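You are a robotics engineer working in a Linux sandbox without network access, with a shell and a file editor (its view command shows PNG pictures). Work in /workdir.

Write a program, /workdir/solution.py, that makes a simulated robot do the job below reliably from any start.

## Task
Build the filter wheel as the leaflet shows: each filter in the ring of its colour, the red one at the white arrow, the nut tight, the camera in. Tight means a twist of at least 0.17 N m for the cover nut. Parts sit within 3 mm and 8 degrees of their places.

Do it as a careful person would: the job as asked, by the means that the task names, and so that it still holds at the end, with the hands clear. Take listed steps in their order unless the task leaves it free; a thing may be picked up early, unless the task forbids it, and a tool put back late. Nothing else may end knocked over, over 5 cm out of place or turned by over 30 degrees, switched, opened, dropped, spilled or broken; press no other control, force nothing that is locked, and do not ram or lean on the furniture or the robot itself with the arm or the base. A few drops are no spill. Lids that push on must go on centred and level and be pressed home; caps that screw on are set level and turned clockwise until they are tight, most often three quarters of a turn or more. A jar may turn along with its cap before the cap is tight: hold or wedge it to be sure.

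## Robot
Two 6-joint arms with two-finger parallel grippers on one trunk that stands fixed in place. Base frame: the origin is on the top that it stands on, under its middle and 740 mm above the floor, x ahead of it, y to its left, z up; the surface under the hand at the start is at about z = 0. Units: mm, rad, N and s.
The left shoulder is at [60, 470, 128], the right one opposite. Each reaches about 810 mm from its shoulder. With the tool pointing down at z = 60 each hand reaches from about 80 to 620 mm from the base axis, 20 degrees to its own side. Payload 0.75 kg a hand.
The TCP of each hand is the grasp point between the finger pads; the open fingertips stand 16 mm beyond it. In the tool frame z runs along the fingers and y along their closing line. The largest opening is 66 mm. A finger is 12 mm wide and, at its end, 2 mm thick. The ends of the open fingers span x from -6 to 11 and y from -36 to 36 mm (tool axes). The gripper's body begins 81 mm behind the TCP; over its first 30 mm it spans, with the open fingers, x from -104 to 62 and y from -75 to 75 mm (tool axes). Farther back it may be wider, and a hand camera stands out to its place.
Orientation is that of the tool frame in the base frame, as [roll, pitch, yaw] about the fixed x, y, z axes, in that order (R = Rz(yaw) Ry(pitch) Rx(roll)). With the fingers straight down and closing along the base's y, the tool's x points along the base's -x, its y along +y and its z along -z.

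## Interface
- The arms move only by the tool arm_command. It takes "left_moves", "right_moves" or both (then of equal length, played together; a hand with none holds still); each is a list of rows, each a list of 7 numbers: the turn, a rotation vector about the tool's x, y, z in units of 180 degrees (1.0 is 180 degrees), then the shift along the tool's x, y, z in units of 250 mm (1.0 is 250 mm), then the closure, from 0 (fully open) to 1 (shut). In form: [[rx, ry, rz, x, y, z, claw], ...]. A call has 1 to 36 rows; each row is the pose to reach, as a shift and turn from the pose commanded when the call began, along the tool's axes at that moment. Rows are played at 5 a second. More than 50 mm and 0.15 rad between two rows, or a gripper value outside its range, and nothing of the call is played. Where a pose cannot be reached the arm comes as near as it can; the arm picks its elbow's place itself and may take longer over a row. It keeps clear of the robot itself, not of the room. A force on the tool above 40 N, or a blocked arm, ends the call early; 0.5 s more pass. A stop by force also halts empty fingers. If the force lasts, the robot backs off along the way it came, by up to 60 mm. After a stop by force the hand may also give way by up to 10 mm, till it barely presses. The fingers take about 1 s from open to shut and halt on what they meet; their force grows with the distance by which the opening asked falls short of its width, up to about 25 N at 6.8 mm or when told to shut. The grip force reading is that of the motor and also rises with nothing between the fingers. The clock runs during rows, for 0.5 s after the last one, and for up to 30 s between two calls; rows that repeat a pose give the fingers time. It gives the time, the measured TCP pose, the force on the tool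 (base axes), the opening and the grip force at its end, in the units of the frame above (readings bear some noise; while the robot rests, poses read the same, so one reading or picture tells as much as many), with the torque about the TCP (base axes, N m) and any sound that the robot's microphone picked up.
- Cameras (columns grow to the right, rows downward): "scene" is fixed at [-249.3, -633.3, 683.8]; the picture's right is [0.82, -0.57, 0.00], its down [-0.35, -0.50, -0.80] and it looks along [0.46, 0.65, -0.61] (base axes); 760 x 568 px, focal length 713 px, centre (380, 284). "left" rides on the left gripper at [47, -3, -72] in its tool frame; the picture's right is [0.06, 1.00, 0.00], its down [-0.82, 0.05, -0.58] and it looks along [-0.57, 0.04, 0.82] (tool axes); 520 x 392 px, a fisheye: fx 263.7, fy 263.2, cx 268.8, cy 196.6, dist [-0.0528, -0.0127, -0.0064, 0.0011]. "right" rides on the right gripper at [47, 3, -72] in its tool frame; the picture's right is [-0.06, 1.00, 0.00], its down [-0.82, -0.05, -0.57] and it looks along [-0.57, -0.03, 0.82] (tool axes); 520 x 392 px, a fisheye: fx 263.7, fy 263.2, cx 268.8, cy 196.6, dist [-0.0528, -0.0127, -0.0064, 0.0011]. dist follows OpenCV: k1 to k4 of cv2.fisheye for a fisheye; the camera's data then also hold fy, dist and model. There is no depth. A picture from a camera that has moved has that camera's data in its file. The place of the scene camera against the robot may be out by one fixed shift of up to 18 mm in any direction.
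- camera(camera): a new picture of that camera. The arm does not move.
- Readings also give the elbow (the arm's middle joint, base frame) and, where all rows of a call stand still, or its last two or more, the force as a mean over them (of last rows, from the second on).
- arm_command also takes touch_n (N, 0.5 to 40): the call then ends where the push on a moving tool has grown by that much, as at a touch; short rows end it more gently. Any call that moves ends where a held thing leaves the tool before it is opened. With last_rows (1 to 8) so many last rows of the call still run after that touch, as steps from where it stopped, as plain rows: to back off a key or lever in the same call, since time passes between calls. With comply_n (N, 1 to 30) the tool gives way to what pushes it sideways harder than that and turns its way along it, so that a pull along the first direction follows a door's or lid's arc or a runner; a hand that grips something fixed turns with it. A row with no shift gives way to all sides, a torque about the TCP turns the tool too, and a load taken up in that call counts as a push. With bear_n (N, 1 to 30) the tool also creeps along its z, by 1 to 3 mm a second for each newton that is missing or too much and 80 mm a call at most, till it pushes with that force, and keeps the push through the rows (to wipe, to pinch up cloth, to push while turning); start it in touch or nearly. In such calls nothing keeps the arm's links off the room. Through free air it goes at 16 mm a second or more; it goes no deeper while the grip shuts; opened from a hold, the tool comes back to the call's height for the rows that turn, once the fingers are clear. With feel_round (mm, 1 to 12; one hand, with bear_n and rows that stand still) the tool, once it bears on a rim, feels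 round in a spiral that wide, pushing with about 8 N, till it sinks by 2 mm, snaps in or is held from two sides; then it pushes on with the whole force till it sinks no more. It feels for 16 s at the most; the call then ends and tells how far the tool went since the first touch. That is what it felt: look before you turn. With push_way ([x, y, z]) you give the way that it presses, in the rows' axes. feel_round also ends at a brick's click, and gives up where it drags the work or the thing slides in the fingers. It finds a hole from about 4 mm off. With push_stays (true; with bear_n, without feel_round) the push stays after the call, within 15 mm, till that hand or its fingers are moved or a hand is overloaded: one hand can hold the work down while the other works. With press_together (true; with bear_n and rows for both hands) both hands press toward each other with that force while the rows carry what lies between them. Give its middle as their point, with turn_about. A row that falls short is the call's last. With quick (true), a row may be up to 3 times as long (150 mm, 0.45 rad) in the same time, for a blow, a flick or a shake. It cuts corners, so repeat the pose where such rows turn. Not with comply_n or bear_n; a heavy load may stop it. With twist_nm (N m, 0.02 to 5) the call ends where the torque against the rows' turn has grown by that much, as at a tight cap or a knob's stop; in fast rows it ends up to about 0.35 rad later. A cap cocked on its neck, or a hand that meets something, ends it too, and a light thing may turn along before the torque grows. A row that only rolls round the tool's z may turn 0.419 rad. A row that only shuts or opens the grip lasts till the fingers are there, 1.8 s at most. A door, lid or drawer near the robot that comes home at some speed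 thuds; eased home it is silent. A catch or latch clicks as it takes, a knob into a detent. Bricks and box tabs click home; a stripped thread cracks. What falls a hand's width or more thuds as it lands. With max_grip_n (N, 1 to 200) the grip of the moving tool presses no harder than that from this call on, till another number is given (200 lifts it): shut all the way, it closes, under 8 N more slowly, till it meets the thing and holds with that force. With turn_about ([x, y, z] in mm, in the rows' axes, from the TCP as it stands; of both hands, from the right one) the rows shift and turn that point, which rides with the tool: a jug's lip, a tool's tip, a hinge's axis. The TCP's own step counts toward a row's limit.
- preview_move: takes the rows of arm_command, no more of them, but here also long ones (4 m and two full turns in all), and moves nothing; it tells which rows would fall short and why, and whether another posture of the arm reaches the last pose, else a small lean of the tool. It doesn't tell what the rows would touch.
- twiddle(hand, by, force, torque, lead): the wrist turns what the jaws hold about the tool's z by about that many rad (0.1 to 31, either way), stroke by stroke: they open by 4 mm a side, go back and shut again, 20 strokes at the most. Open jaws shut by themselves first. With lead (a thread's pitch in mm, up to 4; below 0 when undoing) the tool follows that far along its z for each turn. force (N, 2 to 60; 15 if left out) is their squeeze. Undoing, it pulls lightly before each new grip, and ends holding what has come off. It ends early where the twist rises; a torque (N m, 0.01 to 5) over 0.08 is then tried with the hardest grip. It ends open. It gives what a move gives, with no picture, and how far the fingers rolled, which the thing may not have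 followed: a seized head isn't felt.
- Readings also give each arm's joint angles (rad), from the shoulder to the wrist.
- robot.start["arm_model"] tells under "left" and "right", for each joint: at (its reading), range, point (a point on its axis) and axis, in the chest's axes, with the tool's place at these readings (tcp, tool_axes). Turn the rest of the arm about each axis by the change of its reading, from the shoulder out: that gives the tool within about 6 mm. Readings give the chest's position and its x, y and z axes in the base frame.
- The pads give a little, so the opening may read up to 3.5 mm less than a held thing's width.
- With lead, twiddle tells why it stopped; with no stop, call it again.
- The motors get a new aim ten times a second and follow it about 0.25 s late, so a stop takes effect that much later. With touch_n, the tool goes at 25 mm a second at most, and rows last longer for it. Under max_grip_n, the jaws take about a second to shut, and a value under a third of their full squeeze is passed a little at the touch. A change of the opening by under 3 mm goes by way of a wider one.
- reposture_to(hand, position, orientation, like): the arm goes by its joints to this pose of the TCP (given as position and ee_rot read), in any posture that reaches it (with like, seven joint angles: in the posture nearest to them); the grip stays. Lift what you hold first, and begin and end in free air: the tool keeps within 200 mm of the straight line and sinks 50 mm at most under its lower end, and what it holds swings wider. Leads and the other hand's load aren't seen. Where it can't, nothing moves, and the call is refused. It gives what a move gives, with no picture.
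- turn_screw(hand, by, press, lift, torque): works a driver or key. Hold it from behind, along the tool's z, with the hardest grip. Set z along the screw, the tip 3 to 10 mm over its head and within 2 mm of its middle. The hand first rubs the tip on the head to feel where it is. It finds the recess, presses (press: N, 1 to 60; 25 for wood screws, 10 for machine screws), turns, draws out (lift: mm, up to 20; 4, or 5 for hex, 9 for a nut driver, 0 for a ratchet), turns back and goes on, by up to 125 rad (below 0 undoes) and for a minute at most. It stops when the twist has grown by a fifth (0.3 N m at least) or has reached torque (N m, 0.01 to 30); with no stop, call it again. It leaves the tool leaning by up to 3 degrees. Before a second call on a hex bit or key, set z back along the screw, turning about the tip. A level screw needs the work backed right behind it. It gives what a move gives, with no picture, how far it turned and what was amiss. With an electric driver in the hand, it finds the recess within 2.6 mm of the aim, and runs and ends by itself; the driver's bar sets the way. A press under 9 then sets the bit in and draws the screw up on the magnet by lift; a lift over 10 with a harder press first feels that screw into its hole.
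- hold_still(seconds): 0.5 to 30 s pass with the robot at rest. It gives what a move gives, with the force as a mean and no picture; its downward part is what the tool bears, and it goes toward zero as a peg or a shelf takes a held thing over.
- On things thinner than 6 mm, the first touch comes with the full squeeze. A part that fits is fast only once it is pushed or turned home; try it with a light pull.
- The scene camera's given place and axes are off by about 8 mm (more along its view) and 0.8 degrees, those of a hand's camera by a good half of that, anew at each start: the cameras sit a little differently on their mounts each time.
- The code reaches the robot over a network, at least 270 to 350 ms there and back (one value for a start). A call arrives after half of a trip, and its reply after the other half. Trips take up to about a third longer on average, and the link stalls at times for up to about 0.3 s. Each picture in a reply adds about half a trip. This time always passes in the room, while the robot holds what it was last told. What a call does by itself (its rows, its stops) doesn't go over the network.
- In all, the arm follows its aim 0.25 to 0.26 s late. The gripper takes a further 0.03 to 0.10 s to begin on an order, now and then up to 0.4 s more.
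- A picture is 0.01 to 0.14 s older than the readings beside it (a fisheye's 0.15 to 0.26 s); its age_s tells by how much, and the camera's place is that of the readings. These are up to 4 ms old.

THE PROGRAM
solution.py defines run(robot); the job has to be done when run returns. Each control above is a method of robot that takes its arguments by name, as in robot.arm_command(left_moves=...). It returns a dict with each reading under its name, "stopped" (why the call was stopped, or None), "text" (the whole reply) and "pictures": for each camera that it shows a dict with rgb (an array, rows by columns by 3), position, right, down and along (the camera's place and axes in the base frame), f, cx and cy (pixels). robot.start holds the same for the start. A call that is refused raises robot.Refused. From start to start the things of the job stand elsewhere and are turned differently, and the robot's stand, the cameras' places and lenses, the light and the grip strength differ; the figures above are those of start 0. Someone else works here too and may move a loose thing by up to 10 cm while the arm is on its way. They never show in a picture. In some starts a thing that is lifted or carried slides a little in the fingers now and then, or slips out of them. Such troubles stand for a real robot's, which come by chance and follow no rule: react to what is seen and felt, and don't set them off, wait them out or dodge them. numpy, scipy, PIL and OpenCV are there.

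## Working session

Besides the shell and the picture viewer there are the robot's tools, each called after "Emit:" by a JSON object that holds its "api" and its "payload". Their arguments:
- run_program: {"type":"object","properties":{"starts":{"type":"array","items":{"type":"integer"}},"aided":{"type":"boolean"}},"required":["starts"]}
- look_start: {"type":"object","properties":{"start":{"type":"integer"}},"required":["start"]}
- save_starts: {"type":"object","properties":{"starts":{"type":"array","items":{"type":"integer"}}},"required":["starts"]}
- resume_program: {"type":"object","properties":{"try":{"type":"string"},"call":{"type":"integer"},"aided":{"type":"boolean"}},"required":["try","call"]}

Start 0 reads:
clock: 0.0
left_position: [332.5, 118.5, 217.9]
left_ee_rot: [3.126, -0.014, 3.136]
left_force: [0.2, 0.4, -0.2]
left_ft_torque: [-0.01, -0.01, 0.0]
left_opening: 65.9
left_grip_force: 0.1
left_joint angles: [0.911, 0.318, 0.0, 1.176, 0.002, 1.669, 0.906]
left_elbow: [152.1, 351.0, 394.9]
right_position: [316.9, -155.8, 252.9]
right_ee_rot: [-3.128, -0.012, -3.134]
right_force: [0.0, 0.3, 0.0]
right_ft_torque: [0.0, 0.01, -0.01]
right_opening: 65.9
right_grip_force: 0.0
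right_joint angles: [0.885, 0.18, 0.0, 1.258, 0.002, 1.723, 0.878]
right_elbow: [131.0, -383.0, 413.0]
chest position: [0.0, -0.1, 127.9]
chest axes: [[1.0, 0.0004, 0.0], [-0.0004, 1.0, 0.0], [0.0, 0.0, 1.0]]
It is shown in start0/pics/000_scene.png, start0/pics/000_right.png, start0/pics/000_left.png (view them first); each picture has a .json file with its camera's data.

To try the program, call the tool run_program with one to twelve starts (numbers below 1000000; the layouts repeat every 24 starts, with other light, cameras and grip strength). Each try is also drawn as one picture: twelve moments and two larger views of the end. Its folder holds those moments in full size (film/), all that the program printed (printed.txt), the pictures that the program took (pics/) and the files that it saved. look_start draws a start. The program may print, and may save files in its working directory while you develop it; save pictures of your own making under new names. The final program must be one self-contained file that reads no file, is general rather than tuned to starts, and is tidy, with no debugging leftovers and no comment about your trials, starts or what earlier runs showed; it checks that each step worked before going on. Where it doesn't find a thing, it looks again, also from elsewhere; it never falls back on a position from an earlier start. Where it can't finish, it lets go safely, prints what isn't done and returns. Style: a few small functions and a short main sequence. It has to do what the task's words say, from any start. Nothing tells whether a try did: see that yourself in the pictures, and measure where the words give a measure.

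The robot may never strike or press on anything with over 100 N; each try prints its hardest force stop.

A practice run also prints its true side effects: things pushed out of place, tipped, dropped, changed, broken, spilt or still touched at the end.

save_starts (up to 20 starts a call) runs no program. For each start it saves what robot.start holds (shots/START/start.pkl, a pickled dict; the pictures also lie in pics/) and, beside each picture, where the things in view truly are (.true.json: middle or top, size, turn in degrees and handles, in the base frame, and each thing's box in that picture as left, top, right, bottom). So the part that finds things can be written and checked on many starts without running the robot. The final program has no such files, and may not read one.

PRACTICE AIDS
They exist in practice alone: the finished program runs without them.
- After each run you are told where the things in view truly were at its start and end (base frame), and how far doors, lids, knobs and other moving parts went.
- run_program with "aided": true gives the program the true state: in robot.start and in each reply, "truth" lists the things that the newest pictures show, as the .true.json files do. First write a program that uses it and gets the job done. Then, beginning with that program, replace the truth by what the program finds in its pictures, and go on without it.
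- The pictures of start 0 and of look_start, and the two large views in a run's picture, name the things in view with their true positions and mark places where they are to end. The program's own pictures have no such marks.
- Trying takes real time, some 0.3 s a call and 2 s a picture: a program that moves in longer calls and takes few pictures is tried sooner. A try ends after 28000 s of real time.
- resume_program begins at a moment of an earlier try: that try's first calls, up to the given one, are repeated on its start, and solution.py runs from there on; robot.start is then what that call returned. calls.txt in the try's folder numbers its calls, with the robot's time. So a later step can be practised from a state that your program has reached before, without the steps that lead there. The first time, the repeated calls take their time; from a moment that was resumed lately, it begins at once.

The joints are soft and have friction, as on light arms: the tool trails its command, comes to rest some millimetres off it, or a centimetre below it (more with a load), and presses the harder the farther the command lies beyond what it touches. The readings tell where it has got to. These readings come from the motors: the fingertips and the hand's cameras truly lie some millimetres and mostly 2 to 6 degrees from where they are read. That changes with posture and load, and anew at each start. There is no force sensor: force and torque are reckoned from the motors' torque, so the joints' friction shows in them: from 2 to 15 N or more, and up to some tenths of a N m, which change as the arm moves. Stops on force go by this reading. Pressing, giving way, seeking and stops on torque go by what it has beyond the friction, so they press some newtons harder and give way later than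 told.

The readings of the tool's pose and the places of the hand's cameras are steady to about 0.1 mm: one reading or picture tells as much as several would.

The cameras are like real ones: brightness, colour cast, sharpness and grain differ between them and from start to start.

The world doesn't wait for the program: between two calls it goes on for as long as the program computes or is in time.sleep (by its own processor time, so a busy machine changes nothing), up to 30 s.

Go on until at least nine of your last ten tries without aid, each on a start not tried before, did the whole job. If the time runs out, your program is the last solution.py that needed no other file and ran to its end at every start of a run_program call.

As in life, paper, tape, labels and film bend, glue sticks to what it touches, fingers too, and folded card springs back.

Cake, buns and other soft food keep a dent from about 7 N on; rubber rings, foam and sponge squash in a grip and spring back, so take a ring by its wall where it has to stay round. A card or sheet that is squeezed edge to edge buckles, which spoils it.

```bash
cd /workdir; ls -laR . | head -50; cat start0/pics/*.json; nproc; python3 -V
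```

```text
.:
total 16
drwxr-xr-x  4 agent agent 4096 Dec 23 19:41 .
drwxr-xr-x 22 root  root  4096 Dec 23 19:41 ..
drwxr-xr-x  2 agent agent 4096 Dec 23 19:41 pics
drwxr-xr-x  3 agent agent 4096 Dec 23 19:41 start0

./pics:
total 8
drwxr-xr-x 2 agent agent 4096 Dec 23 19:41 .
drwxr-xr-x 4 agent agent 4096 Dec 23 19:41 ..

./start0:
total 12
drwxr-xr-x 3 agent agent 4096 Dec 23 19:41 .
drwxr-xr-x 4 agent agent 4096 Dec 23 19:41 ..
drwxr-xr-x 2 agent agent 4096 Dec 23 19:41 pics

./start0/pics:
total 1052
drwxr-xr-x 2 agent agent   4096 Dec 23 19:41 .
drwxr-xr-x 3 agent agent   4096 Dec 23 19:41 ..
-rw-r--r-- 1 agent agent    272 Jan  1  1970 000_left.json
-rw-r--r-- 1 agent agent 273274 Jan  1  1970 000_left.png
-rw-r--r-- 1 agent agent    275 Jan  1  1970 000_right.json
-rw-r--r-- 1 agent agent 273077 Jan  1  1970 000_right.png
-rw-r--r-- 1 agent agent    196 Jan  1  1970 000_scene.json
-rw-r--r-- 1 agent agent 506904 Jan  1  1970 000_scene.png
{"position": [286.5, 114.1, 289.8], "right": [-0.0561, 0.9982, 0.0168], "down": [0.8239, 0.0368, 0.5655], "along": [0.564, 0.0456, -0.8245], "f": 263.7, "cx": 268.8, "cy": 196.6, "fy": 263.2, "dist": [-0.0528, -0.0127, -0.0064, 0.0011], "model": "fisheye", "age_s": 0.193}{"position": [270.1, -153.0, 325.6], "right": [0.0519, 0.9986, -0.014], "down": [0.8237, -0.0347, 0.5659], "along": [0.5645, -0.0409, -0.8244], "f": 263.7, "cx": 268.8, "cy": 196.6, "fy": 263.2, "dist": [-0.0528, -0.0127, -0.0064, 0.0011], "model": "fisheye", "age_s": 0.209}{"position": [-249.3, -633.3, 683.8], "right": [0.8184, -0.5747, 0.0], "down": [-0.3479, -0.4954, -0.796], "along": [0.4575, 0.6514, -0.6053], "f": 713.4, "cx": 380.0, "cy": 284.0, "age_s": 0.128}2
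Python 3.13.15
```

View /workdir/start0/pics/000_scene.png

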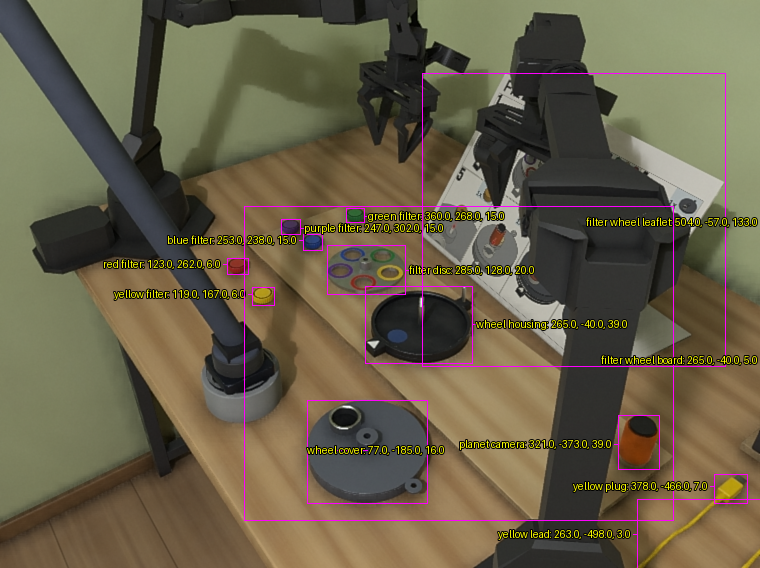

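View /workdir/start0/pics/000_right.png

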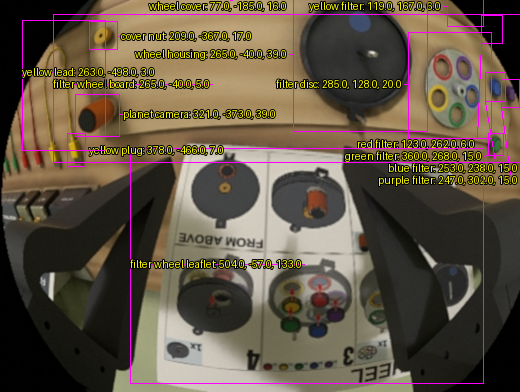

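View /workdir/start0/pics/000_left.png

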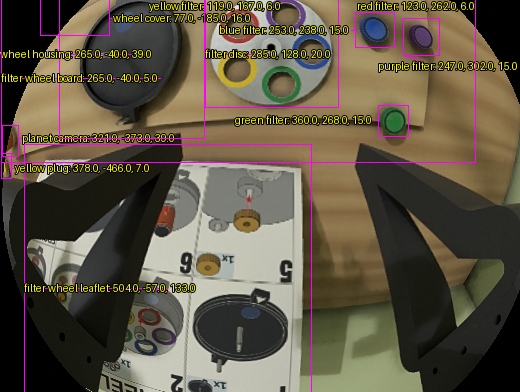

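Emit:
{"api": "save_starts", "payload": {"starts": [0,1,2,3,4,5,6,7,8,9,10,11]}}

```text
shots/0: start.pkl, pics/000_scene.true.json, pics/000_right.true.json, pics/000_left.true.json
shots/1: start.pkl, pics/000_scene.true.json, pics/000_right.true.json, pics/000_left.true.json
shots/2: start.pkl, pics/000_scene.true.json, pics/000_right.true.json, pics/000_left.true.json
shots/3: start.pkl, pics/000_scene.true.json, pics/000_right.true.json, pics/000_left.true.json
shots/4: start.pkl, pics/000_scene.true.json, pics/000_right.true.json, pics/000_left.true.json
shots/5: start.pkl, pics/000_scene.true.json, pics/000_right.true.json, pics/000_left.true.json
shots/6: start.pkl, pics/000_scene.true.json, pics/000_right.true.json, pics/000_left.true.json
shots/7: start.pkl, pics/000_scene.true.json, pics/000_right.true.json, pics/000_left.true.json
shots/8: start.pkl, pics/000_scene.true.json, pics/000_right.true.json, pics/000_left.true.json
shots/9: start.pkl, pics/000_scene.true.json, pics/000_right.true.json, pics/000_left.true.json
shots/10: start.pkl, pics/000_scene.true.json, pics/000_right.true.json, pics/000_left.true.json
shots/11: start.pkl, pics/000_scene.true.json, pics/000_right.true.json, pics/000_left.true.json
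```

Emit:
{"api": "look_start", "payload": {"start": 1}}

```text
clock: 0.0
left_position: [341.3, 241.2, 261.2]
left_ee_rot: [3.129, -0.016, 3.14]
left_force: [0.3, 0.8, -0.5]
left_ft_torque: [0.0, 0.06, 0.03]
left_opening: 66.0
left_grip_force: 0.2
left_joint angles: [0.682, 0.031, 0.0, 1.422, 0.002, 1.707, 0.679]
left_elbow: [113.1, 427.1, 426.1]
right_position: [345.8, -65.3, 216.8]
right_ee_rot: [-3.124, -0.014, -3.133]
right_force: [0.8, 0.6, 1.1]
right_ft_torque: [-0.01, 0.02, 0.0]
right_opening: 66.0
right_grip_force: 0.0
right_joint angles: [0.956, 0.545, 0.0, 0.815, 0.002, 1.805, 0.946]
right_elbow: [178.9, -301.1, 354.1]
chest position: [0.0, 0.2, 128.1]
chest axes: [[1.0, 0.0004, 0.0], [-0.0004, 1.0, 0.0], [0.0, 0.0, 1.0]]
pictures: runs/002_start1/pics/000_scene.png, runs/002_start1/pics/000_right.png, runs/002_start1/pics/000_left.png
```

```bash
cd /workdir; ls -R shots/0 runs; cat shots/0/pics/000_scene.true.json; echo; cat shots/0/pics/000_right.true.json; python3 -c "
import pickle
s=pickle.load(open('shots/0/start.pkl','rb'))
for k,v in s.items():
    if k=='pictures':
        for c,p in v.items(): print(c,{a:(b if a!='rgb' else b.shape) for a,b in p.items()})
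    else: print(k,repr(v))
"; pip list 2>/dev/null
```

```text
runs:
002_start1

runs/002_start1:
pics

runs/002_start1/pics:
000_left.json
000_left.png
000_right.json
000_right.png
000_scene.json
000_scene.png

shots/0:
pics
start.pkl

shots/0/pics:
000_left.json
000_left.png
000_left.true.json
000_right.json
000_right.png
000_right.true.json
000_scene.json
000_scene.png
000_scene.true.json
{"time_s": 0.0, "things": [{"name": "filter disc", "centre": [285.0, 128.0, 20.0], "size": [126.0, 125.0, 21.0], "yaw": -40.0, "tilt": 0, "foot_top_z": [9.0, 30.0], "box": [327, 245, 405, 294]}, {"name": "red filter", "centre": [123.0, 262.0, 6.0], "size": [32.0, 32.0, 12.0], "yaw": 177.0, "tilt": 0, "foot_top_z": [0.0, 13.0], "box": [227, 258, 248, 274]}, {"name": "yellow filter", "centre": [119.0, 167.0, 6.0], "size": [32.0, 32.0, 12.0], "yaw": 88.0, "tilt": 0, "foot_top_z": [0.0, 13.0], "box": [252, 287, 274, 305]}, {"name": "green filter", "centre": [360.0, 268.0, 15.0], "size": [32.0, 32.0, 12.0], "yaw": -133.0, "tilt": 0, "foot_top_z": [9.0, 22.0], "box": [346, 208, 364, 222]}, {"name": "blue filter", "centre": [253.0, 238.0, 15.0], "size": [32.0, 32.0, 12.0], "yaw": -90.0, "tilt": 0, "foot_top_z": [9.0, 22.0], "box": [303, 234, 322, 250]}, {"name": "purple filter", "centre": [247.0, 302.0, 15.0], "size": [32.0, 32.0, 12.0], "yaw": -180.0, "tilt": 0, "foot_top_z": [9.0, 22.0], "box": [281, 219, 300, 234]}, {"name": "wheel cover", "centre": [77.0, -185.0, 16.0], "size": [144.0, 163.0, 31.0], "yaw": -175.0, "tilt": 0, "foot_top_z": [0.0, 31.0], "box": [307, 400, 427, 503]}, {"name": "planet camera", "centre": [321.0, -373.0, 39.0], "size": [37.0, 37.0, 60.0], "yaw": 65.0, "tilt": 0, "foot_top_z": [9.0, 69.0], "box": [618, 415, 659, 469]}, {"name": "cover nut", "centre": [209.0,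 -367.0, 17.0], "size": [25.0, 25.0, 15.0], "yaw": -139.0, "tilt": 0, "foot_top_z": [9.0, 24.0]}, {"name": "filter wheel leaflet", "centre": [504.0, -57.0, 133.0], "size": [420.0, 193.0, 265.0], "yaw": -95.0, "tilt": 0, "foot_top_z": [0.0, 265.0], "box": [422, 73, 725, 366]}, {"name": "wheel housing", "centre": [265.0, -40.0, 39.0], "size": [144.0, 181.0, 59.0], "yaw": -90.0, "tilt": 0, "foot_top_z": [9.0, 68.0], "box": [365, 286, 472, 363]}, {"name": "filter wheel board", "centre": [265.0, -40.0, 5.0], "size": [720.0, 200.0, 9.0], "yaw": -90.0, "tilt": 0, "foot_top_z": [0.0, 9.0], "box": [244, 206, 673, 520]}, {"name": "yellow plug", "centre": [378.0, -466.0, 7.0], "size": [16.0, 14.0, 51.0], "yaw": -90.0, "tilt": 90, "foot_top_z": [0.0, 14.0], "box": [714, 474, 747, 503]}, {"name": "yellow lead", "centre": [263.0, -498.0, 3.0], "corners": [[194.0, -476.0, 2.0], [190.0, -517.0, 2.0], [354.0, -530.0, 7.0], [354.0, -466.0, 7.0]], "top_z": 7.0, "box": [637, 499, 760, 568]}]}
{"time_s": 0.0, "things": [{"name": "filter disc", "centre": [285.0, 128.0, 20.0], "size": [126.0, 125.0, 21.0], "yaw": -40.0, "tilt": 0, "foot_top_z": [9.0, 30.0], "box": [408, 32, 491, 138]}, {"name": "red filter", "centre": [123.0, 262.0, 6.0], "size": [32.0, 32.0, 12.0], "yaw": 177.0, "tilt": 0, "foot_top_z": [0.0, 13.0], "box": [481, 15, 502, 43]}, {"name": "yellow filter", "centre": [119.0, 167.0, 6.0], "size": [32.0, 32.0, 12.0], "yaw": 88.0, "tilt": 0, "foot_top_z": [0.0, 13.0], "box": [447, -12, 483, 26]}, {"name": "green filter", "centre": [360.0, 268.0, 15.0], "size": [32.0, 32.0, 12.0], "yaw": -133.0, "tilt": 0, "foot_top_z": [9.0, 22.0], "box": [488, 133, 503, 155]}, {"name": "blue filter", "centre": [253.0, 238.0, 15.0], "size": [32.0, 32.0, 12.0], "yaw": -90.0, "tilt": 0, "foot_top_z": [9.0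, 22.0], "box": [485, 72, 505, 101]}, {"name": "purple filter", "centre": [247.0, 302.0, 15.0], "size": [32.0, 32.0, 12.0], "yaw": -180.0, "tilt": 0, "foot_top_z": [9.0, 22.0], "box": [501, 79, 519, 107]}, {"name": "wheel cover", "centre": [77.0, -185.0, 16.0], "size": [144.0, 163.0, 31.0], "yaw": -175.0, "tilt": 0, "foot_top_z": [0.0, 31.0], "box": [149, -71, 316, -14]}, {"name": "planet camera", "centre": [321.0, -373.0, 39.0], "size": [37.0, 37.0, 60.0], "yaw": 65.0, "tilt": 0, "foot_top_z": [9.0, 69.0], "box": [75, 94, 119, 136]}, {"name": "cover nut", "centre": [209.0, -367.0, 17.0], "size": [25.0, 25.0, 15.0], "yaw": -139.0, "tilt": 0, "foot_top_z": [9.0, 24.0], "box": [89, 21, 117, 49]}, {"name": "filter wheel leaflet", "centre": [504.0, -57.0, 133.0], "size": [420.0, 193.0, 265.0], "yaw": -95.0, "tilt": 0, "foot_top_z": [0.0, 265.0], "box": [130, 148, 483, 383]}, {"name": "wheel housing", "centre": [265.0, -40.0, 39.0], "size": [144.0, 181.0, 59.0], "yaw": -90.0, "tilt": 0, "foot_top_z": [9.0, 68.0], "box": [293, -21, 427, 131]}, {"name": "filter wheel board", "centre": [265.0, -40.0, 5.0], "size": [720.0, 200.0, 9.0], "yaw": -90.0, "tilt": 0, "foot_top_z": [0.0, 9.0], "box": [53, 14, 536, 162]}, {"name": "yellow plug", "centre": [378.0, -466.0, 7.0], "size": [16.0, 14.0, 51.0], "yaw": -90.0, "tilt": 90, "foot_top_z": [0.0, 14.0], "box": [67, 133, 85, 166]}, {"name": "yellow lead", "centre": [263.0, -498.0, 3.0], "corners": [[194.0, -476.0, 2.0], [190.0, -517.0, 2.0], [354.0, -530.0, 7.0], [354.0, -466.0, 7.0]], "top_z": 7.0, "box": [22, 20, 105, 150]}]}stopped None
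text 'clock: 0.0\nleft_position: [332.5, 118.5, 217.9]\nleft_ee_rot: [3.126, -0.014, 3.136]\nleft_force: [0.2, 0.4, -0.2]\nleft_ft_torque: [-0.01, -0.01, 0.0]\nleft_opening: 65.9\nleft_grip_force: 0.1\nleft_joint angles: [0.911, 0.318, 0.0, 1.176, 0.002, 1.669, 0.906]\nleft_elbow: [152.1, 351.0, 394.9]\nright_position: [316.9, -155.8, 252.9]\nright_ee_rot: [-3.128, -0.012, -3.134]\nright_force: [0.0, 0.3, 0.0]\nright_ft_torque: [0.0, 0.01, -0.01]\nright_opening: 65.9\nright_grip_force: 0.0\nright_joint angles: [0.885, 0.18, 0.0, 1.258, 0.002, 1.723, 0.878]\nright_elbow: [131.0, -383.0, 413.0]\nchest position: [0.0, -0.1, 127.9]\nchest axes: [[1.0, 0.0004, 0.0], [-0.0004, 1.0, 0.0], [0.0, 0.0, 1.0]]'
clock 0.0
left_position [332.5, 118.5, 217.9]
left_ee_rot [3.126, -0.014, 3.136]
left_force [0.2, 0.4, -0.2]
left_ft_torque [-0.01, -0.01, 0.0]
left_opening 65.9
left_grip_force 0.1
left_joint angles [0.911, 0.318, 0.0, 1.176, 0.002, 1.669, 0.906]
left_elbow [152.1, 351.0, 394.9]
right_position [316.9, -155.8, 252.9]
right_ee_rot [-3.128, -0.012, -3.134]
right_force [0.0, 0.3, 0.0]
right_ft_torque [0.0, 0.01, -0.01]
right_opening 65.9
right_grip_force 0.0
right_joint angles [0.885, 0.18, 0.0, 1.258, 0.002, 1.723, 0.878]
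right_elbow [131.0, -383.0, 413.0]
chest position [0.0, -0.1, 127.9]
chest axes [[1.0, 0.0004, 0.0], [-0.0004, 1.0, 0.0], [0.0, 0.0, 1.0]]
scene {'position': array([-249.3, -633.3,  683.8]), 'right': array([ 0.8184, -0.5747,  0.    ]), 'down': array([-0.3479, -0.4954, -0.796 ]), 'along': array([ 0.4575,  0.6514, -0.6053]), 'f': 713.4, 'cx': 380.0, 'cy': 284.0, 'age_s': 0.128, 'rgb': (568, 760, 3)}
right {'position': array([ 270.1, -153. ,  325.6]), 'right': array([ 0.0519,  0.9986, -0.014 ]), 'down': array([ 0.8237, -0.0347,  0.5659]), 'along': array([ 0.5645, -0.0409, -0.8244]), 'f': 263.7, 'cx': 268.8, 'cy': 196.6, 'fy': 263.2, 'dist': array([-0.0528, -0.0127, -0.0064,  0.0011]), 'model': 'fisheye', 'age_s': 0.209, 'rgb': (392, 520, 3)}
left {'position': array([286.5, 114.1, 289.8]), 'right': array([-0.0561,  0.9982,  0.0168]), 'down': array([0.8239, 0.0368, 0.5655]), 'along': array([ 0.564 ,  0.0456, -0.8245]), 'f': 263.7, 'cx': 268.8, 'cy': 196.6, 'fy': 263.2, 'dist': array([-0.0528, -0.0127, -0.0064,  0.0011]), 'model': 'fisheye', 'age_s': 0.193, 'rgb': (392, 520, 3)}
arm_model {'left': {'at': [0.91106, 0.31713, 0.0, 1.17705, 0.00122, 1.66888, 0.9053], 'range': [[-3.05433, 3.05433], [-1.81514, 1.22173], [0.0, 0.0], [0.03491, 3.10669], [-3.05433, 3.05433], [-1.8326, 2.19911], [-3.05433, 3.05433]], 'point': [[60.0, 470.0, -48.0], [60.0, 470.0, 0.0], [60.0, 470.0, 0.0], [152.0, 351.4, 266.5], [274.2, 193.8, 281.8], [335.3, 115.0, 289.5], [333.9, 116.7, 184.8]], 'axis': [[0.0, 0.0, -1.0], [0.7902, 0.6129, 0.0], [0.0, 0.0, 0.0], [0.7902, 0.6129, 0.0], [-0.6111, 0.7878, -0.0766], [0.7902, 0.6128, -0.0012], [0.0141, -0.0162, 0.9998]], 'slides': [False, False, False, False, False, False, False], 'tcp': [332.6, 118.3, 89.8], 'tool_axes': [[-0.9999, 0.005, 0.0134], [0.0052, 0.9999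, 0.0161], [-0.0133, 0.0162, -0.9998]]}, 'right': {'at': [0.88453, 0.17925, 0.0, 1.25786, 0.00175, 1.72351, 0.87738], 'range': [[-3.05433, 3.05433], [-1.81514, 1.22173], [0.0, 0.0], [0.03491, 3.10669], [-3.05433, 3.05433], [-1.8326, 2.19911], [-3.05433, 3.05433]], 'point': [[60.0, -470.0, -48.0], [60.0, -470.0, 0.0], [60.0, -470.0, 0.0], [131.0, -383.3, 284.6], [256.6, -230.0, 311.3], [319.4, -153.3, 324.6], [318.0, -154.7, 219.9]], 'axis': [[0.0, 0.0, 1.0], [-0.7736, 0.6336, 0.0], [0.0, 0.0, 0.0], [-0.7736, 0.6336, 0.0], [0.628, 0.7667, 0.1334], [-0.7738, 0.6335, 0.0017], [-0.0133, -0.0135, -0.9998]], 'slides': [False, False, False, False, False, False, False], 'tcp': [316.8, -156.0, 124.9], 'tool_axes': [[-0.9999, -0.0065, 0.0126], [-0.0067, 0.9999, -0.0134], [-0.0125, -0.0135, -0.9998]]}}
```

View /workdir/runs/002_start1/pics/000_scene.png

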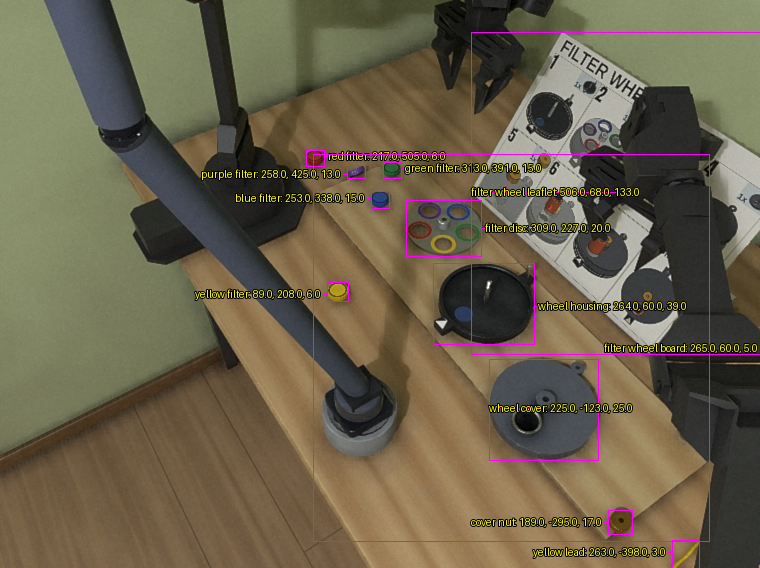

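Emit:
{"api": "save_starts", "payload": {"starts": [12,13,14,15,16,17,18,19,20,21,22,23]}}

```text
shots/12: start.pkl, pics/000_scene.true.json, pics/000_right.true.json, pics/000_left.true.json
shots/13: start.pkl, pics/000_scene.true.json, pics/000_right.true.json, pics/000_left.true.json
shots/14: start.pkl, pics/000_scene.true.json, pics/000_right.true.json, pics/000_left.true.json
shots/15: start.pkl, pics/000_scene.true.json, pics/000_right.true.json, pics/000_left.true.json
shots/16: start.pkl, pics/000_scene.true.json, pics/000_right.true.json, pics/000_left.true.json
shots/17: start.pkl, pics/000_scene.true.json, pics/000_right.true.json, pics/000_left.true.json
shots/18: start.pkl, pics/000_scene.true.json, pics/000_right.true.json, pics/000_left.true.json
shots/19: start.pkl, pics/000_scene.true.json, pics/000_right.true.json, pics/000_left.true.json
shots/20: start.pkl, pics/000_scene.true.json, pics/000_right.true.json, pics/000_left.true.json
shots/21: start.pkl, pics/000_scene.true.json, pics/000_right.true.json, pics/000_left.true.json
shots/22: start.pkl, pics/000_scene.true.json, pics/000_right.true.json, pics/000_left.true.json
shots/23: start.pkl, pics/000_scene.true.json, pics/000_right.true.json, pics/000_left.true.json
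```

```bash
cd /workdir; cat > tab.py <<'E'
import json,pickle,glob
for s in range(24):
    T={}
    for c in ['scene','left','right']:
        for t in json.load(open(f'shots/{s}/pics/000_{c}.true.json'))['things']:
            T.setdefault(t['name'],t).setdefault('in',[]).append(c[0] if 'box' in t else '-')
    st=pickle.load(open(f'shots/{s}/start.pkl','rb'))
    print('---',s,st['left_position'],st['right_position'],st['pictures']['scene']['position'],st['pictures']['scene']['f'], st['pictures']['left']['f'],st['arm_model']['left']['point'][0])
    for n,t in T.items():
        print('  ',n,t['centre'],t.get('size'),t.get('yaw'),t.get('tilt'),t.get('foot_top_z'),''.join(t['in']))
E
python3 tab.py > tab.txt; head -130 tab.txt; grep -e '---' tab.txt
```

```text
--- 0 [332.5, 118.5, 217.9] [316.9, -155.8, 252.9] [-249.3 -633.3  683.8] 713.4 263.7 [60.0, 470.0, -48.0]
   filter disc [285.0, 128.0, 20.0] [126.0, 125.0, 21.0] -40.0 0 [9.0, 30.0] slr
   red filter [123.0, 262.0, 6.0] [32.0, 32.0, 12.0] 177.0 0 [0.0, 13.0] slr
   yellow filter [119.0, 167.0, 6.0] [32.0, 32.0, 12.0] 88.0 0 [0.0, 13.0] slr
   green filter [360.0, 268.0, 15.0] [32.0, 32.0, 12.0] -133.0 0 [9.0, 22.0] slr
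   blue filter [253.0, 238.0, 15.0] [32.0, 32.0, 12.0] -90.0 0 [9.0, 22.0] slr
   purple filter [247.0, 302.0, 15.0] [32.0, 32.0, 12.0] -180.0 0 [9.0, 22.0] slr
   wheel cover [77.0, -185.0, 16.0] [144.0, 163.0, 31.0] -175.0 0 [0.0, 31.0] slr
   planet camera [321.0, -373.0, 39.0] [37.0, 37.0, 60.0] 65.0 0 [9.0, 69.0] slr
   cover nut [209.0, -367.0, 17.0] [25.0, 25.0, 15.0] -139.0 0 [9.0, 24.0] --r
   filter wheel leaflet [504.0, -57.0, 133.0] [420.0, 193.0, 265.0] -95.0 0 [0.0, 265.0] slr
   wheel housing [265.0, -40.0, 39.0] [144.0, 181.0, 59.0] -90.0 0 [9.0, 68.0] slr
   filter wheel board [265.0, -40.0, 5.0] [720.0, 200.0, 9.0] -90.0 0 [0.0, 9.0] slr
   yellow plug [378.0, -466.0, 7.0] [16.0, 14.0, 51.0] -90.0 90 [0.0, 14.0] slr
   yellow lead [263.0, -498.0, 3.0] None None None None s-r
--- 1 [341.3, 241.2, 261.2] [345.8, -65.3, 216.8] [-215.5 -398.   852.5] 679.6 263.7 [60.0, 470.0, -48.0]
   filter disc [309.0, 227.0, 20.0] [126.0, 125.0, 21.0] -109.0 0 [9.0, 30.0] slr
   red filter [217.0, 505.0, 6.0] [32.0, 32.0, 12.0] 161.0 0 [0.0, 13.0] sl-
   yellow filter [89.0, 208.0, 6.0] [32.0, 32.0, 12.0] -97.0 0 [0.0, 13.0] sl-
   green filter [313.0, 391.0, 15.0] [32.0, 32.0, 12.0] -120.0 0 [9.0, 22.0] sl-
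   blue filter [253.0, 338.0, 15.0] [32.0, 32.0, 12.0] -90.0 0 [9.0, 22.0] sl-
   purple filter [258.0, 425.0, 13.0] [32.0, 32.0, 12.0] -172.0 39 [-4.0, 30.0] sl-
   wheel cover [225.0, -123.0, 25.0] [144.0, 163.0, 31.0] -77.0 0 [9.0, 40.0] slr
   planet camera [359.0, -259.0, 39.0] [37.0, 37.0, 60.0] 106.0 0 [9.0, 69.0] -lr
   cover nut [189.0, -295.0, 17.0] [25.0, 25.0, 15.0] -43.0 0 [9.0, 24.0] s-r
   filter wheel leaflet [506.0, 68.0, 133.0] [420.0, 193.0, 265.0] -89.0 0 [0.0, 265.0] slr
   wheel housing [264.0, 60.0, 39.0] [144.0, 181.0, 59.0] -90.0 0 [9.0, 68.0] slr
   filter wheel board [265.0, 60.0, 5.0] [720.0, 200.0, 9.0] -90.0 0 [0.0, 9.0] slr
   yellow plug [378.0, -366.0, 7.0] [16.0, 14.0, 51.0] -90.0 90 [0.0, 14.0] --llrr
   yellow lead [263.0, -398.0, 3.0] None None None None s-r
--- 2 [332.3, 118.9, 217.5] [315.7, -157.2, 246.3] [ -224.6 -1069.6   612.2] 780.3 263.7 [60.0, 470.0, -48.0]
   filter disc [285.0, 128.0, 20.0] [126.0, 125.0, 21.0] -40.0 0 [9.0, 30.0] slr
   red filter [188.0, 295.0, 15.0] [32.0, 32.0, 12.0] 35.0 0 [9.0, 22.0] sl-
   yellow filter [193.0, 195.0, 15.0] [32.0, 32.0, 12.0] -90.0 0 [9.0, 22.0] slr
   green filter [320.0, 240.0, 15.0] [32.0, 32.0, 12.0] -90.0 0 [9.0, 22.0] slr
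   blue filter [253.0, 238.0, 15.0] [32.0, 32.0, 12.0] -90.0 0 [9.0, 22.0] slr
   purple filter [292.0, 391.0, 6.0] [32.0, 32.0, 12.0] -156.0 0 [0.0, 13.0] sl-
   wheel cover [269.0, -218.0, 25.0] [144.0, 163.0, 31.0] -90.0 0 [9.0, 40.0] slr
   planet camera [323.0, -377.0, 39.0] [37.0, 37.0, 60.0] 89.0 0 [9.0, 69.0] slr
   cover nut [186.0, -368.0, 17.0] [25.0, 25.0, 15.0] 167.0 0 [9.0, 24.0] s-r
   filter wheel leaflet [501.0, -90.0, 133.0] [420.0, 193.0, 265.0] -90.0 0 [0.0, 265.0] slr
   wheel housing [265.0, -40.0, 39.0] [144.0, 181.0, 59.0] -90.0 0 [9.0, 68.0] slr
   filter wheel board [265.0, -40.0, 5.0] [720.0, 200.0, 9.0] -90.0 0 [0.0, 9.0] slr
   yellow plug [378.0, -466.0, 7.0] [16.0, 14.0, 51.0] -90.0 90 [0.0, 14.0] ss--rr
   yellow lead [263.0, -498.0, 3.0] None None None None s-r
--- 3 [340.6, 89.7, 217.2] [291.4, -199.7, 282.3] [-291.8  434.3  856.3] 780.3 263.7 [60.0, 470.0, -48.0]
   filter disc [285.0, 128.0, 20.0] [126.0, 125.0, 21.0] -40.0 0 [9.0, 30.0] slr
   red filter [188.0, 318.0, 15.0] [32.0, 32.0, 12.0] 12.0 0 [9.0, 22.0] sl-
   yellow filter [112.0, 49.0, 6.0] [32.0, 32.0, 12.0] -123.0 0 [0.0, 13.0] s-r
   green filter [320.0, 240.0, 15.0] [32.0, 32.0, 12.0] -90.0 0 [9.0, 22.0] slr
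   blue filter [253.0, 238.0, 15.0] [32.0, 32.0, 12.0] -90.0 0 [9.0, 22.0] slr
   purple filter [292.0, 393.0, 6.0] [32.0, 32.0, 12.0] 46.0 0 [0.0, 13.0] -lr
   wheel cover [147.0, -231.0, 23.0] [144.0, 163.0, 31.0] -120.0 5 [-2.0, 48.0] slr
   planet camera [317.0, -385.0, 39.0] [37.0, 37.0, 60.0] 52.0 0 [9.0, 69.0] slr
   cover nut [191.0, -388.0, 17.0] [25.0, 25.0, 15.0] 88.0 0 [9.0, 24.0] s-r
   filter wheel leaflet [492.0, -49.0, 133.0] [420.0, 193.0, 265.0] -89.0 0 [0.0, 265.0] slr
   wheel housing [265.0, -40.0, 39.0] [144.0, 181.0, 59.0] -90.0 0 [9.0, 68.0] slr
   filter wheel board [265.0, -40.0, 5.0] [720.0, 200.0, 9.0] -90.0 0 [0.0, 9.0] slr
   yellow plug [378.0, -466.0, 7.0] [16.0, 14.0, 51.0] -90.0 90 [0.0, 14.0] ssllrr
   yellow lead [263.0, -498.0, 3.0] None None None None slr
--- 4 [318.8, 151.5, 218.3] [316.3, -155.2, 218.2] [-159.3 -551.6  814.9] 721.4 263.7 [60.0, 470.0, -48.0]
   filter disc [285.0, 127.0, 20.0] [126.0, 125.0, 21.0] -40.0 0 [9.0, 30.0] slr
   red filter [186.0, 275.0, 15.0] [32.0, 32.0, 12.0] -169.0 0 [9.0, 22.0] sl-
   yellow filter [193.0, 195.0, 15.0] [32.0, 32.0, 12.0] -90.0 0 [9.0, 22.0] slr
   green filter [438.0, 284.0, 6.0] [32.0, 32.0, 12.0] -111.0 0 [0.0, 13.0] s-r
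   blue filter [253.0, 238.0, 15.0] [32.0, 32.0, 12.0] -90.0 0 [9.0, 22.0] slr
   purple filter [176.0, 366.0, 6.0] [32.0, 32.0, 12.0] 32.0 0 [0.0, 13.0] sl-
   wheel cover [269.0, -218.0, 25.0] [144.0, 163.0, 31.0] -90.0 0 [9.0, 40.0] slr
   planet camera [486.0, -368.0, 30.0] [37.0, 37.0, 60.0] -22.0 0 [0.0, 60.0] s--
   cover nut [226.0, -371.0, 17.0] [25.0, 25.0, 15.0] -76.0 0 [9.0, 24.0] --r
   filter wheel leaflet [497.0, -90.0, 133.0] [420.0, 193.0, 265.0] -89.0 0 [0.0, 265.0] slr
   wheel housing [264.0, -40.0, 39.0] [144.0, 181.0, 59.0] -90.0 0 [9.0, 68.0] slr
   filter wheel board [265.0, -40.0, 5.0] [720.0, 200.0, 9.0] -90.0 0 [0.0, 9.0] slr
   yellow plug [377.0, -466.0, 7.0] [16.0, 14.0, 51.0] -90.0 90 [0.0, 14.0] ss--rr
   yellow lead [263.0, -498.0, 3.0] None None None None s-r
--- 5 [300.8, 291.6, 311.3] [286.0, -21.4, 216.5] [-646.3 -875.8  489.6] 780.3 263.7 [60.0, 470.0, -48.0]
   filter disc [285.0, 227.0, 20.0] [126.0, 125.0, 21.0] -40.0 0 [9.0, 30.0] slr
   red filter [184.0, 425.0, 13.0] [32.0, 32.0, 12.0] -147.0 39 [-6.0, 32.0] sl-
   yellow filter [154.0, 251.0, 11.0] [32.0, 32.0, 12.0] -90.0 23 [-1.0, 23.0] slr
   green filter [331.0, 359.0, 15.0] [32.0, 32.0, 12.0] -93.0 0 [9.0, 22.0] slr
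   blue filter [253.0, 338.0, 15.0] [32.0, 32.0, 12.0] -90.0 0 [9.0, 22.0] slr
   purple filter [329.0, 431.0, 11.0] [32.0, 32.0, 12.0] 85.0 24 [-2.0, 24.0] slr
   wheel cover [234.0, -123.0, 25.0] [144.0, 163.0, 31.0] 85.0 0 [9.0, 40.0] slr
   planet camera [275.0, -357.0, 21.0] [37.0, 37.0, 60.0] 13.0 79 [-10.0, 52.0] -lr
   cover nut [115.0, -316.0, 8.0] [25.0, 25.0, 15.0] 138.0 0 [0.0, 15.0] s-r
   wheel housing [264.0, 60.0, 39.0] [144.0, 181.0, 59.0] -90.0 0 [9.0, 68.0] slr
   filter wheel board [265.0, 60.0, 5.0] [720.0, 200.0, 9.0] -90.0 0 [0.0, 9.0] slr
   filter wheel leaflet [509.0, 115.0, 133.0] [420.0, 193.0, 265.0] -91.0 0 [0.0, 265.0] slr
   yellow plug [377.0, -366.0, 7.0] [16.0, 14.0, 51.0] -90.0 90 [0.0, 14.0] slr
   yellow lead [263.0, -398.0, 3.0] None None None None slr
--- 6 [320.9, 147.8, 218.1] [343.3, -76.5, 216.7] [ -746.8 -1335.8   417.6] 780.3 263.7 [60.0, 470.0, -48.0]
   filter disc [285.0, 178.0, 20.0] [126.0, 125.0, 21.0] -40.0 0 [9.0, 30.0] slr
   red filter [181.0, 368.0, 15.0] [32.0, 32.0, 12.0] 127.0 0 [9.0, 22.0] -l-
   yellow filter [111.0, 280.0, 6.0] [32.0, 32.0, 12.0] -53.0 0 [0.0, 13.0] sl-
   green filter [320.0, 290.0, 15.0] [32.0, 32.0, 12.0] -90.0 0 [9.0, 22.0] slr
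   blue filter [253.0, 288.0, 15.0] [32.0, 32.0, 12.0] -90.0 0 [9.0, 22.0] slr
   purple filter [189.0, 438.0, 6.0] [32.0, 32.0, 12.0] 59.0 0 [0.0, 13.0] sl-
   wheel cover [148.0, -216.0, 23.0] [144.0, 163.0, 31.0] -51.0 5 [-3.0, 49.0] slr
   planet camera [302.0, -341.0, 39.0] [37.0, 37.0, 60.0] -14.0 0 [9.0, 69.0] s-r
   cover nut [224.0, -382.0, 8.0] [25.0, 25.0, 15.0] 112.0 0 [0.0, 15.0] --r
   filter wheel leaflet [506.0, 8.0, 133.0] [420.0, 193.0, 265.0] -93.0 0 [0.0, 265.0] slr
   wheel housing [264.0, 10.0, 39.0] [144.0, 181.0, 59.0] -90.0 0 [9.0, 68.0] slr
   filter wheel board [265.0, 10.0, 5.0] [720.0, 200.0, 9.0] -90.0 0 [0.0, 9.0] slr
   yellow plug [378.0, -416.0, 7.0] [16.0, 14.0, 51.0] -90.0 90 [0.0, 14.0] s-r
   yellow lead [263.0, -448.0, 3.0] None None None None s-r
--- 7 [338.9, 96.4, 216.7] [318.0, -153.8, 277.8] [-84.9  -0.9 622. ] 384.0 263.7 [60.0, 470.0, -48.0]
   filter disc [285.0, 127.0, 20.0] [126.0, 125.0, 21.0] -40.0 0 [9.0, 30.0] slr
   red filter [140.0, 365.0, 6.0] [32.0, 32.0, 12.0] 89.0 0 [0.0, 13.0] sl-
   yellow filter [91.0, 165.0, 6.0] [32.0, 32.0, 12.0] -31.0 0 [0.0, 13.0] slr
   green filter [370.0, 249.0, 13.0] [32.0, 32.0, 12.0] -20.0 36 [-4.0, 30.0] slr
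   blue filter [256.0, 257.0, 15.0] [32.0, 32.0, 12.0] -73.0 0 [9.0, 22.0] slr
   purple filter [314.0, 369.0, 6.0] [32.0, 32.0, 12.0] 162.0 0 [0.0, 13.0] slr
   wheel cover [123.0, -235.0, 21.0] [144.0, 163.0, 31.0] 8.0 5 [-1.0, 43.0] slr
   planet camera [416.0, -423.0, 19.0] [37.0, 37.0, 60.0] 43.0 90 [-4.0, 41.0] slr
   cover nut [205.0, -414.0, 13.0] [25.0, 25.0, 15.0] 1.0 90 [-2.0, 27.0] s-r
   filter wheel leaflet [504.0, -33.0, 133.0] [420.0, 193.0, 265.0] -95.0 0 [0.0, 265.0] slr
   wheel housing [265.0, -40.0, 39.0] [144.0, 181.0, 59.0] -90.0 0 [9.0, 68.0] slr
   filter wheel board [265.0, -40.0, 5.0] [720.0, 200.0, 9.0] -90.0 0 [0.0, 9.0] slr
   yellow plug [377.0, -466.0, 7.0] [16.0, 14.0, 51.0] -92.0 90 [0.0, 14.0] slr
--- 8 [338.5, 245.6, 219.0] [347.3, -56.0, 216.8] [-243.7  576.1  749.7] 700.3 263.7 [60.0, 470.0, -48.0]
   filter disc [285.0, 227.0, 20.0] [126.0, 125.0, 21.0] -40.0 0 [9.0, 30.0] slr
   red filter [250.0, 461.0, 6.0] [32.0, 32.0, 12.0] -179.0 0 [0.0, 13.0] sl-
   yellow filter [193.0, 295.0, 15.0] [32.0, 32.0, 12.0] -90.0 0 [9.0, 22.0] sl-
   green filter [302.0, 351.0, 15.0] [32.0, 32.0, 12.0] 101.0 0 [9.0, 22.0] -lr
   blue filter [253.0, 338.0, 15.0] [32.0, 32.0, 12.0] -90.0 0 [9.0, 22.0] sl-
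   purple filter [434.0, 399.0, 6.0] [32.0, 32.0, 12.0] -46.0 0 [0.0, 13.0] s-r
   wheel cover [163.0, -213.0, 25.0] [144.0, 163.0, 31.0] 83.0 0 [9.0, 40.0] s-r
   planet camera [424.0, -237.0, 30.0] [37.0, 37.0, 60.0] 158.0 0 [0.0, 60.0] slr
   cover nut [151.0, -329.0, 8.0] [25.0, 25.0, 15.0] 84.0 0 [0.0, 15.0] s-r
   filter wheel leaflet [502.0, 49.0, 133.0] [420.0, 193.0, 265.0] -88.0 0 [0.0, 265.0] slr
--- 0 [332.5, 118.5, 217.9] [316.9, -155.8, 252.9] [-249.3 -633.3  683.8] 713.4 263.7 [60.0, 470.0, -48.0]
--- 1 [341.3, 241.2, 261.2] [345.8, -65.3, 216.8] [-215.5 -398.   852.5] 679.6 263.7 [60.0, 470.0, -48.0]
--- 2 [332.3, 118.9, 217.5] [315.7, -157.2, 246.3] [ -224.6 -1069.6   612.2] 780.3 263.7 [60.0, 470.0, -48.0]
--- 3 [340.6, 89.7, 217.2] [291.4, -199.7, 282.3] [-291.8  434.3  856.3] 780.3 263.7 [60.0, 470.0, -48.0]
--- 4 [318.8, 151.5, 218.3] [316.3, -155.2, 218.2] [-159.3 -551.6  814.9] 721.4 263.7 [60.0, 470.0, -48.0]
--- 5 [300.8, 291.6, 311.3] [286.0, -21.4, 216.5] [-646.3 -875.8  489.6] 780.3 263.7 [60.0, 470.0, -48.0]
--- 6 [320.9, 147.8, 218.1] [343.3, -76.5, 216.7] [ -746.8 -1335.8   417.6] 780.3 263.7 [60.0, 470.0, -48.0]
--- 7 [338.9, 96.4, 216.7] [318.0, -153.8, 277.8] [-84.9  -0.9 622. ] 384.0 263.7 [60.0, 470.0, -48.0]
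--- 8 [338.5, 245.6, 219.0] [347.3, -56.0, 216.8] [-243.7  576.1  749.7] 700.3 263.7 [60.0, 470.0, -48.0]
--- 9 [368.2, 197.2, 218.2] [270.6, -98.8, 265.2] [ -46.6  238.3 1069.3] 719.5 263.7 [60.0, 470.0, -48.0]
--- 10 [346.9, 233.4, 218.6] [334.6, -106.0, 216.9] [-393.9 -737.2  962.7] 780.3 263.7 [60.0, 470.0, -48.0]
--- 11 [346.3, 387.3, 253.8] [287.7, 2.3, 216.0] [-181.6 -235.3 1351.9] 780.3 263.7 [60.0, 470.0, -48.0]
--- 12 [341.9, 240.9, 264.6] [346.6, -54.6, 216.4] [-176.4 -850.1  903. ] 780.3 263.7 [60.0, 470.0, -48.0]
--- 13 [303.2, 289.7, 304.5] [350.2, -28.6, 216.1] [-245.4 -554.1  714.2] 659.2 263.7 [60.0, 470.0, -48.0]
--- 14 [346.7, 63.2, 216.6] [313.4, -162.5, 261.1] [-242.7 -805.6 1057.3] 780.3 263.7 [60.0, 470.0, -48.0]
--- 15 [325.2, 137.1, 217.9] [330.0, -122.7, 217.8] [-324.7 -498.   622.8] 773.8 263.7 [60.0, 470.0, -48.0]
--- 16 [273.6, 94.1, 274.2] [331.1, -119.2, 217.7] [ -131.7 -1115.4   771.4] 780.3 263.7 [60.0, 470.0, -48.0]
--- 17 [277.6, 81.0, 269.7] [331.9, -115.7, 217.5] [-266.4 -593.1  577.8] 780.3 263.7 [60.0, 470.0, -48.0]
--- 18 [334.4, 112.2, 217.6] [315.3, -157.8, 218.7] [ -436.7 -1021.3   578.2] 780.3 263.7 [60.0, 470.0, -48.0]
--- 19 [330.8, 121.6, 217.0] [311.6, -166.1, 259.4] [-247.7 -471.6  870.3] 742.9 263.7 [60.0, 470.0, -48.0]
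   yellow plug [378.0, -466.0, 7.0] [16.0, 14.0, 51.0] -90.0 90 [0.0, 14.0] ----rr
--- 20 [315.6, 274.5, 315.5] [394.4, -469.8, 202.0] [-277.1 -556.1  898.5] 599.7 263.7 [60.0, 470.0, -48.0]
--- 21 [373.7, 186.6, 217.6] [340.9, -85.0, 217.2] [-329.8 -607.7 1203.8] 780.3 263.7 [60.0, 470.0, -48.0]
--- 22 [340.5, 92.3, 217.1] [285.4, -209.3, 282.2] [-347.7 -590.1  616.4] 780.3 263.7 [60.0, 470.0, -48.0]
--- 23 [324.6, 138.0, 217.7] [365.3, -200.3, 218.6] [-315.9  409.6  793.3] 778.4 263.7 [60.0, 470.0, -48.0]
```

```bash
cd /workdir; cat > mont.py <<'E'
import sys,cv2,numpy as np
out=sys.argv[1]; cols=int(sys.argv[2]); sc=float(sys.argv[3]); fs=sys.argv[4:]
ims=[cv2.imread(f) for f in fs]
ims=[cv2.resize(i,None,fx=sc,fy=sc,interpolation=cv2.INTER_AREA if sc<1 else cv2.INTER_CUBIC) for i in ims]
h=max(i.shape[0] for i in ims); w=max(i.shape[1] for i in ims)
rows=(len(ims)+cols-1)//cols
M=np.zeros((rows*h,cols*w,3),np.uint8)
for k,i in enumerate(ims):
    r,c=divmod(k,cols); M[r*h:r*h+i.shape[0],c*w:c*w+i.shape[1]]=i
    cv2.putText(M,fs[k][-28:],(c*w+3,r*h+12),0,0.4,(0,255,255),1)
cv2.imwrite(out,M)
E
mkdir -p v; python3 mont.py v/a.png 4 0.6 $(for i in $(seq 0 11); do echo shots/$i/pics/000_scene.png; done);  python3 mont.py v/b.png 4 0.6 $(for i in $(seq 12 23); do echo shots/$i/pics/000_scene.png; done)
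```

```text
(no output)
```

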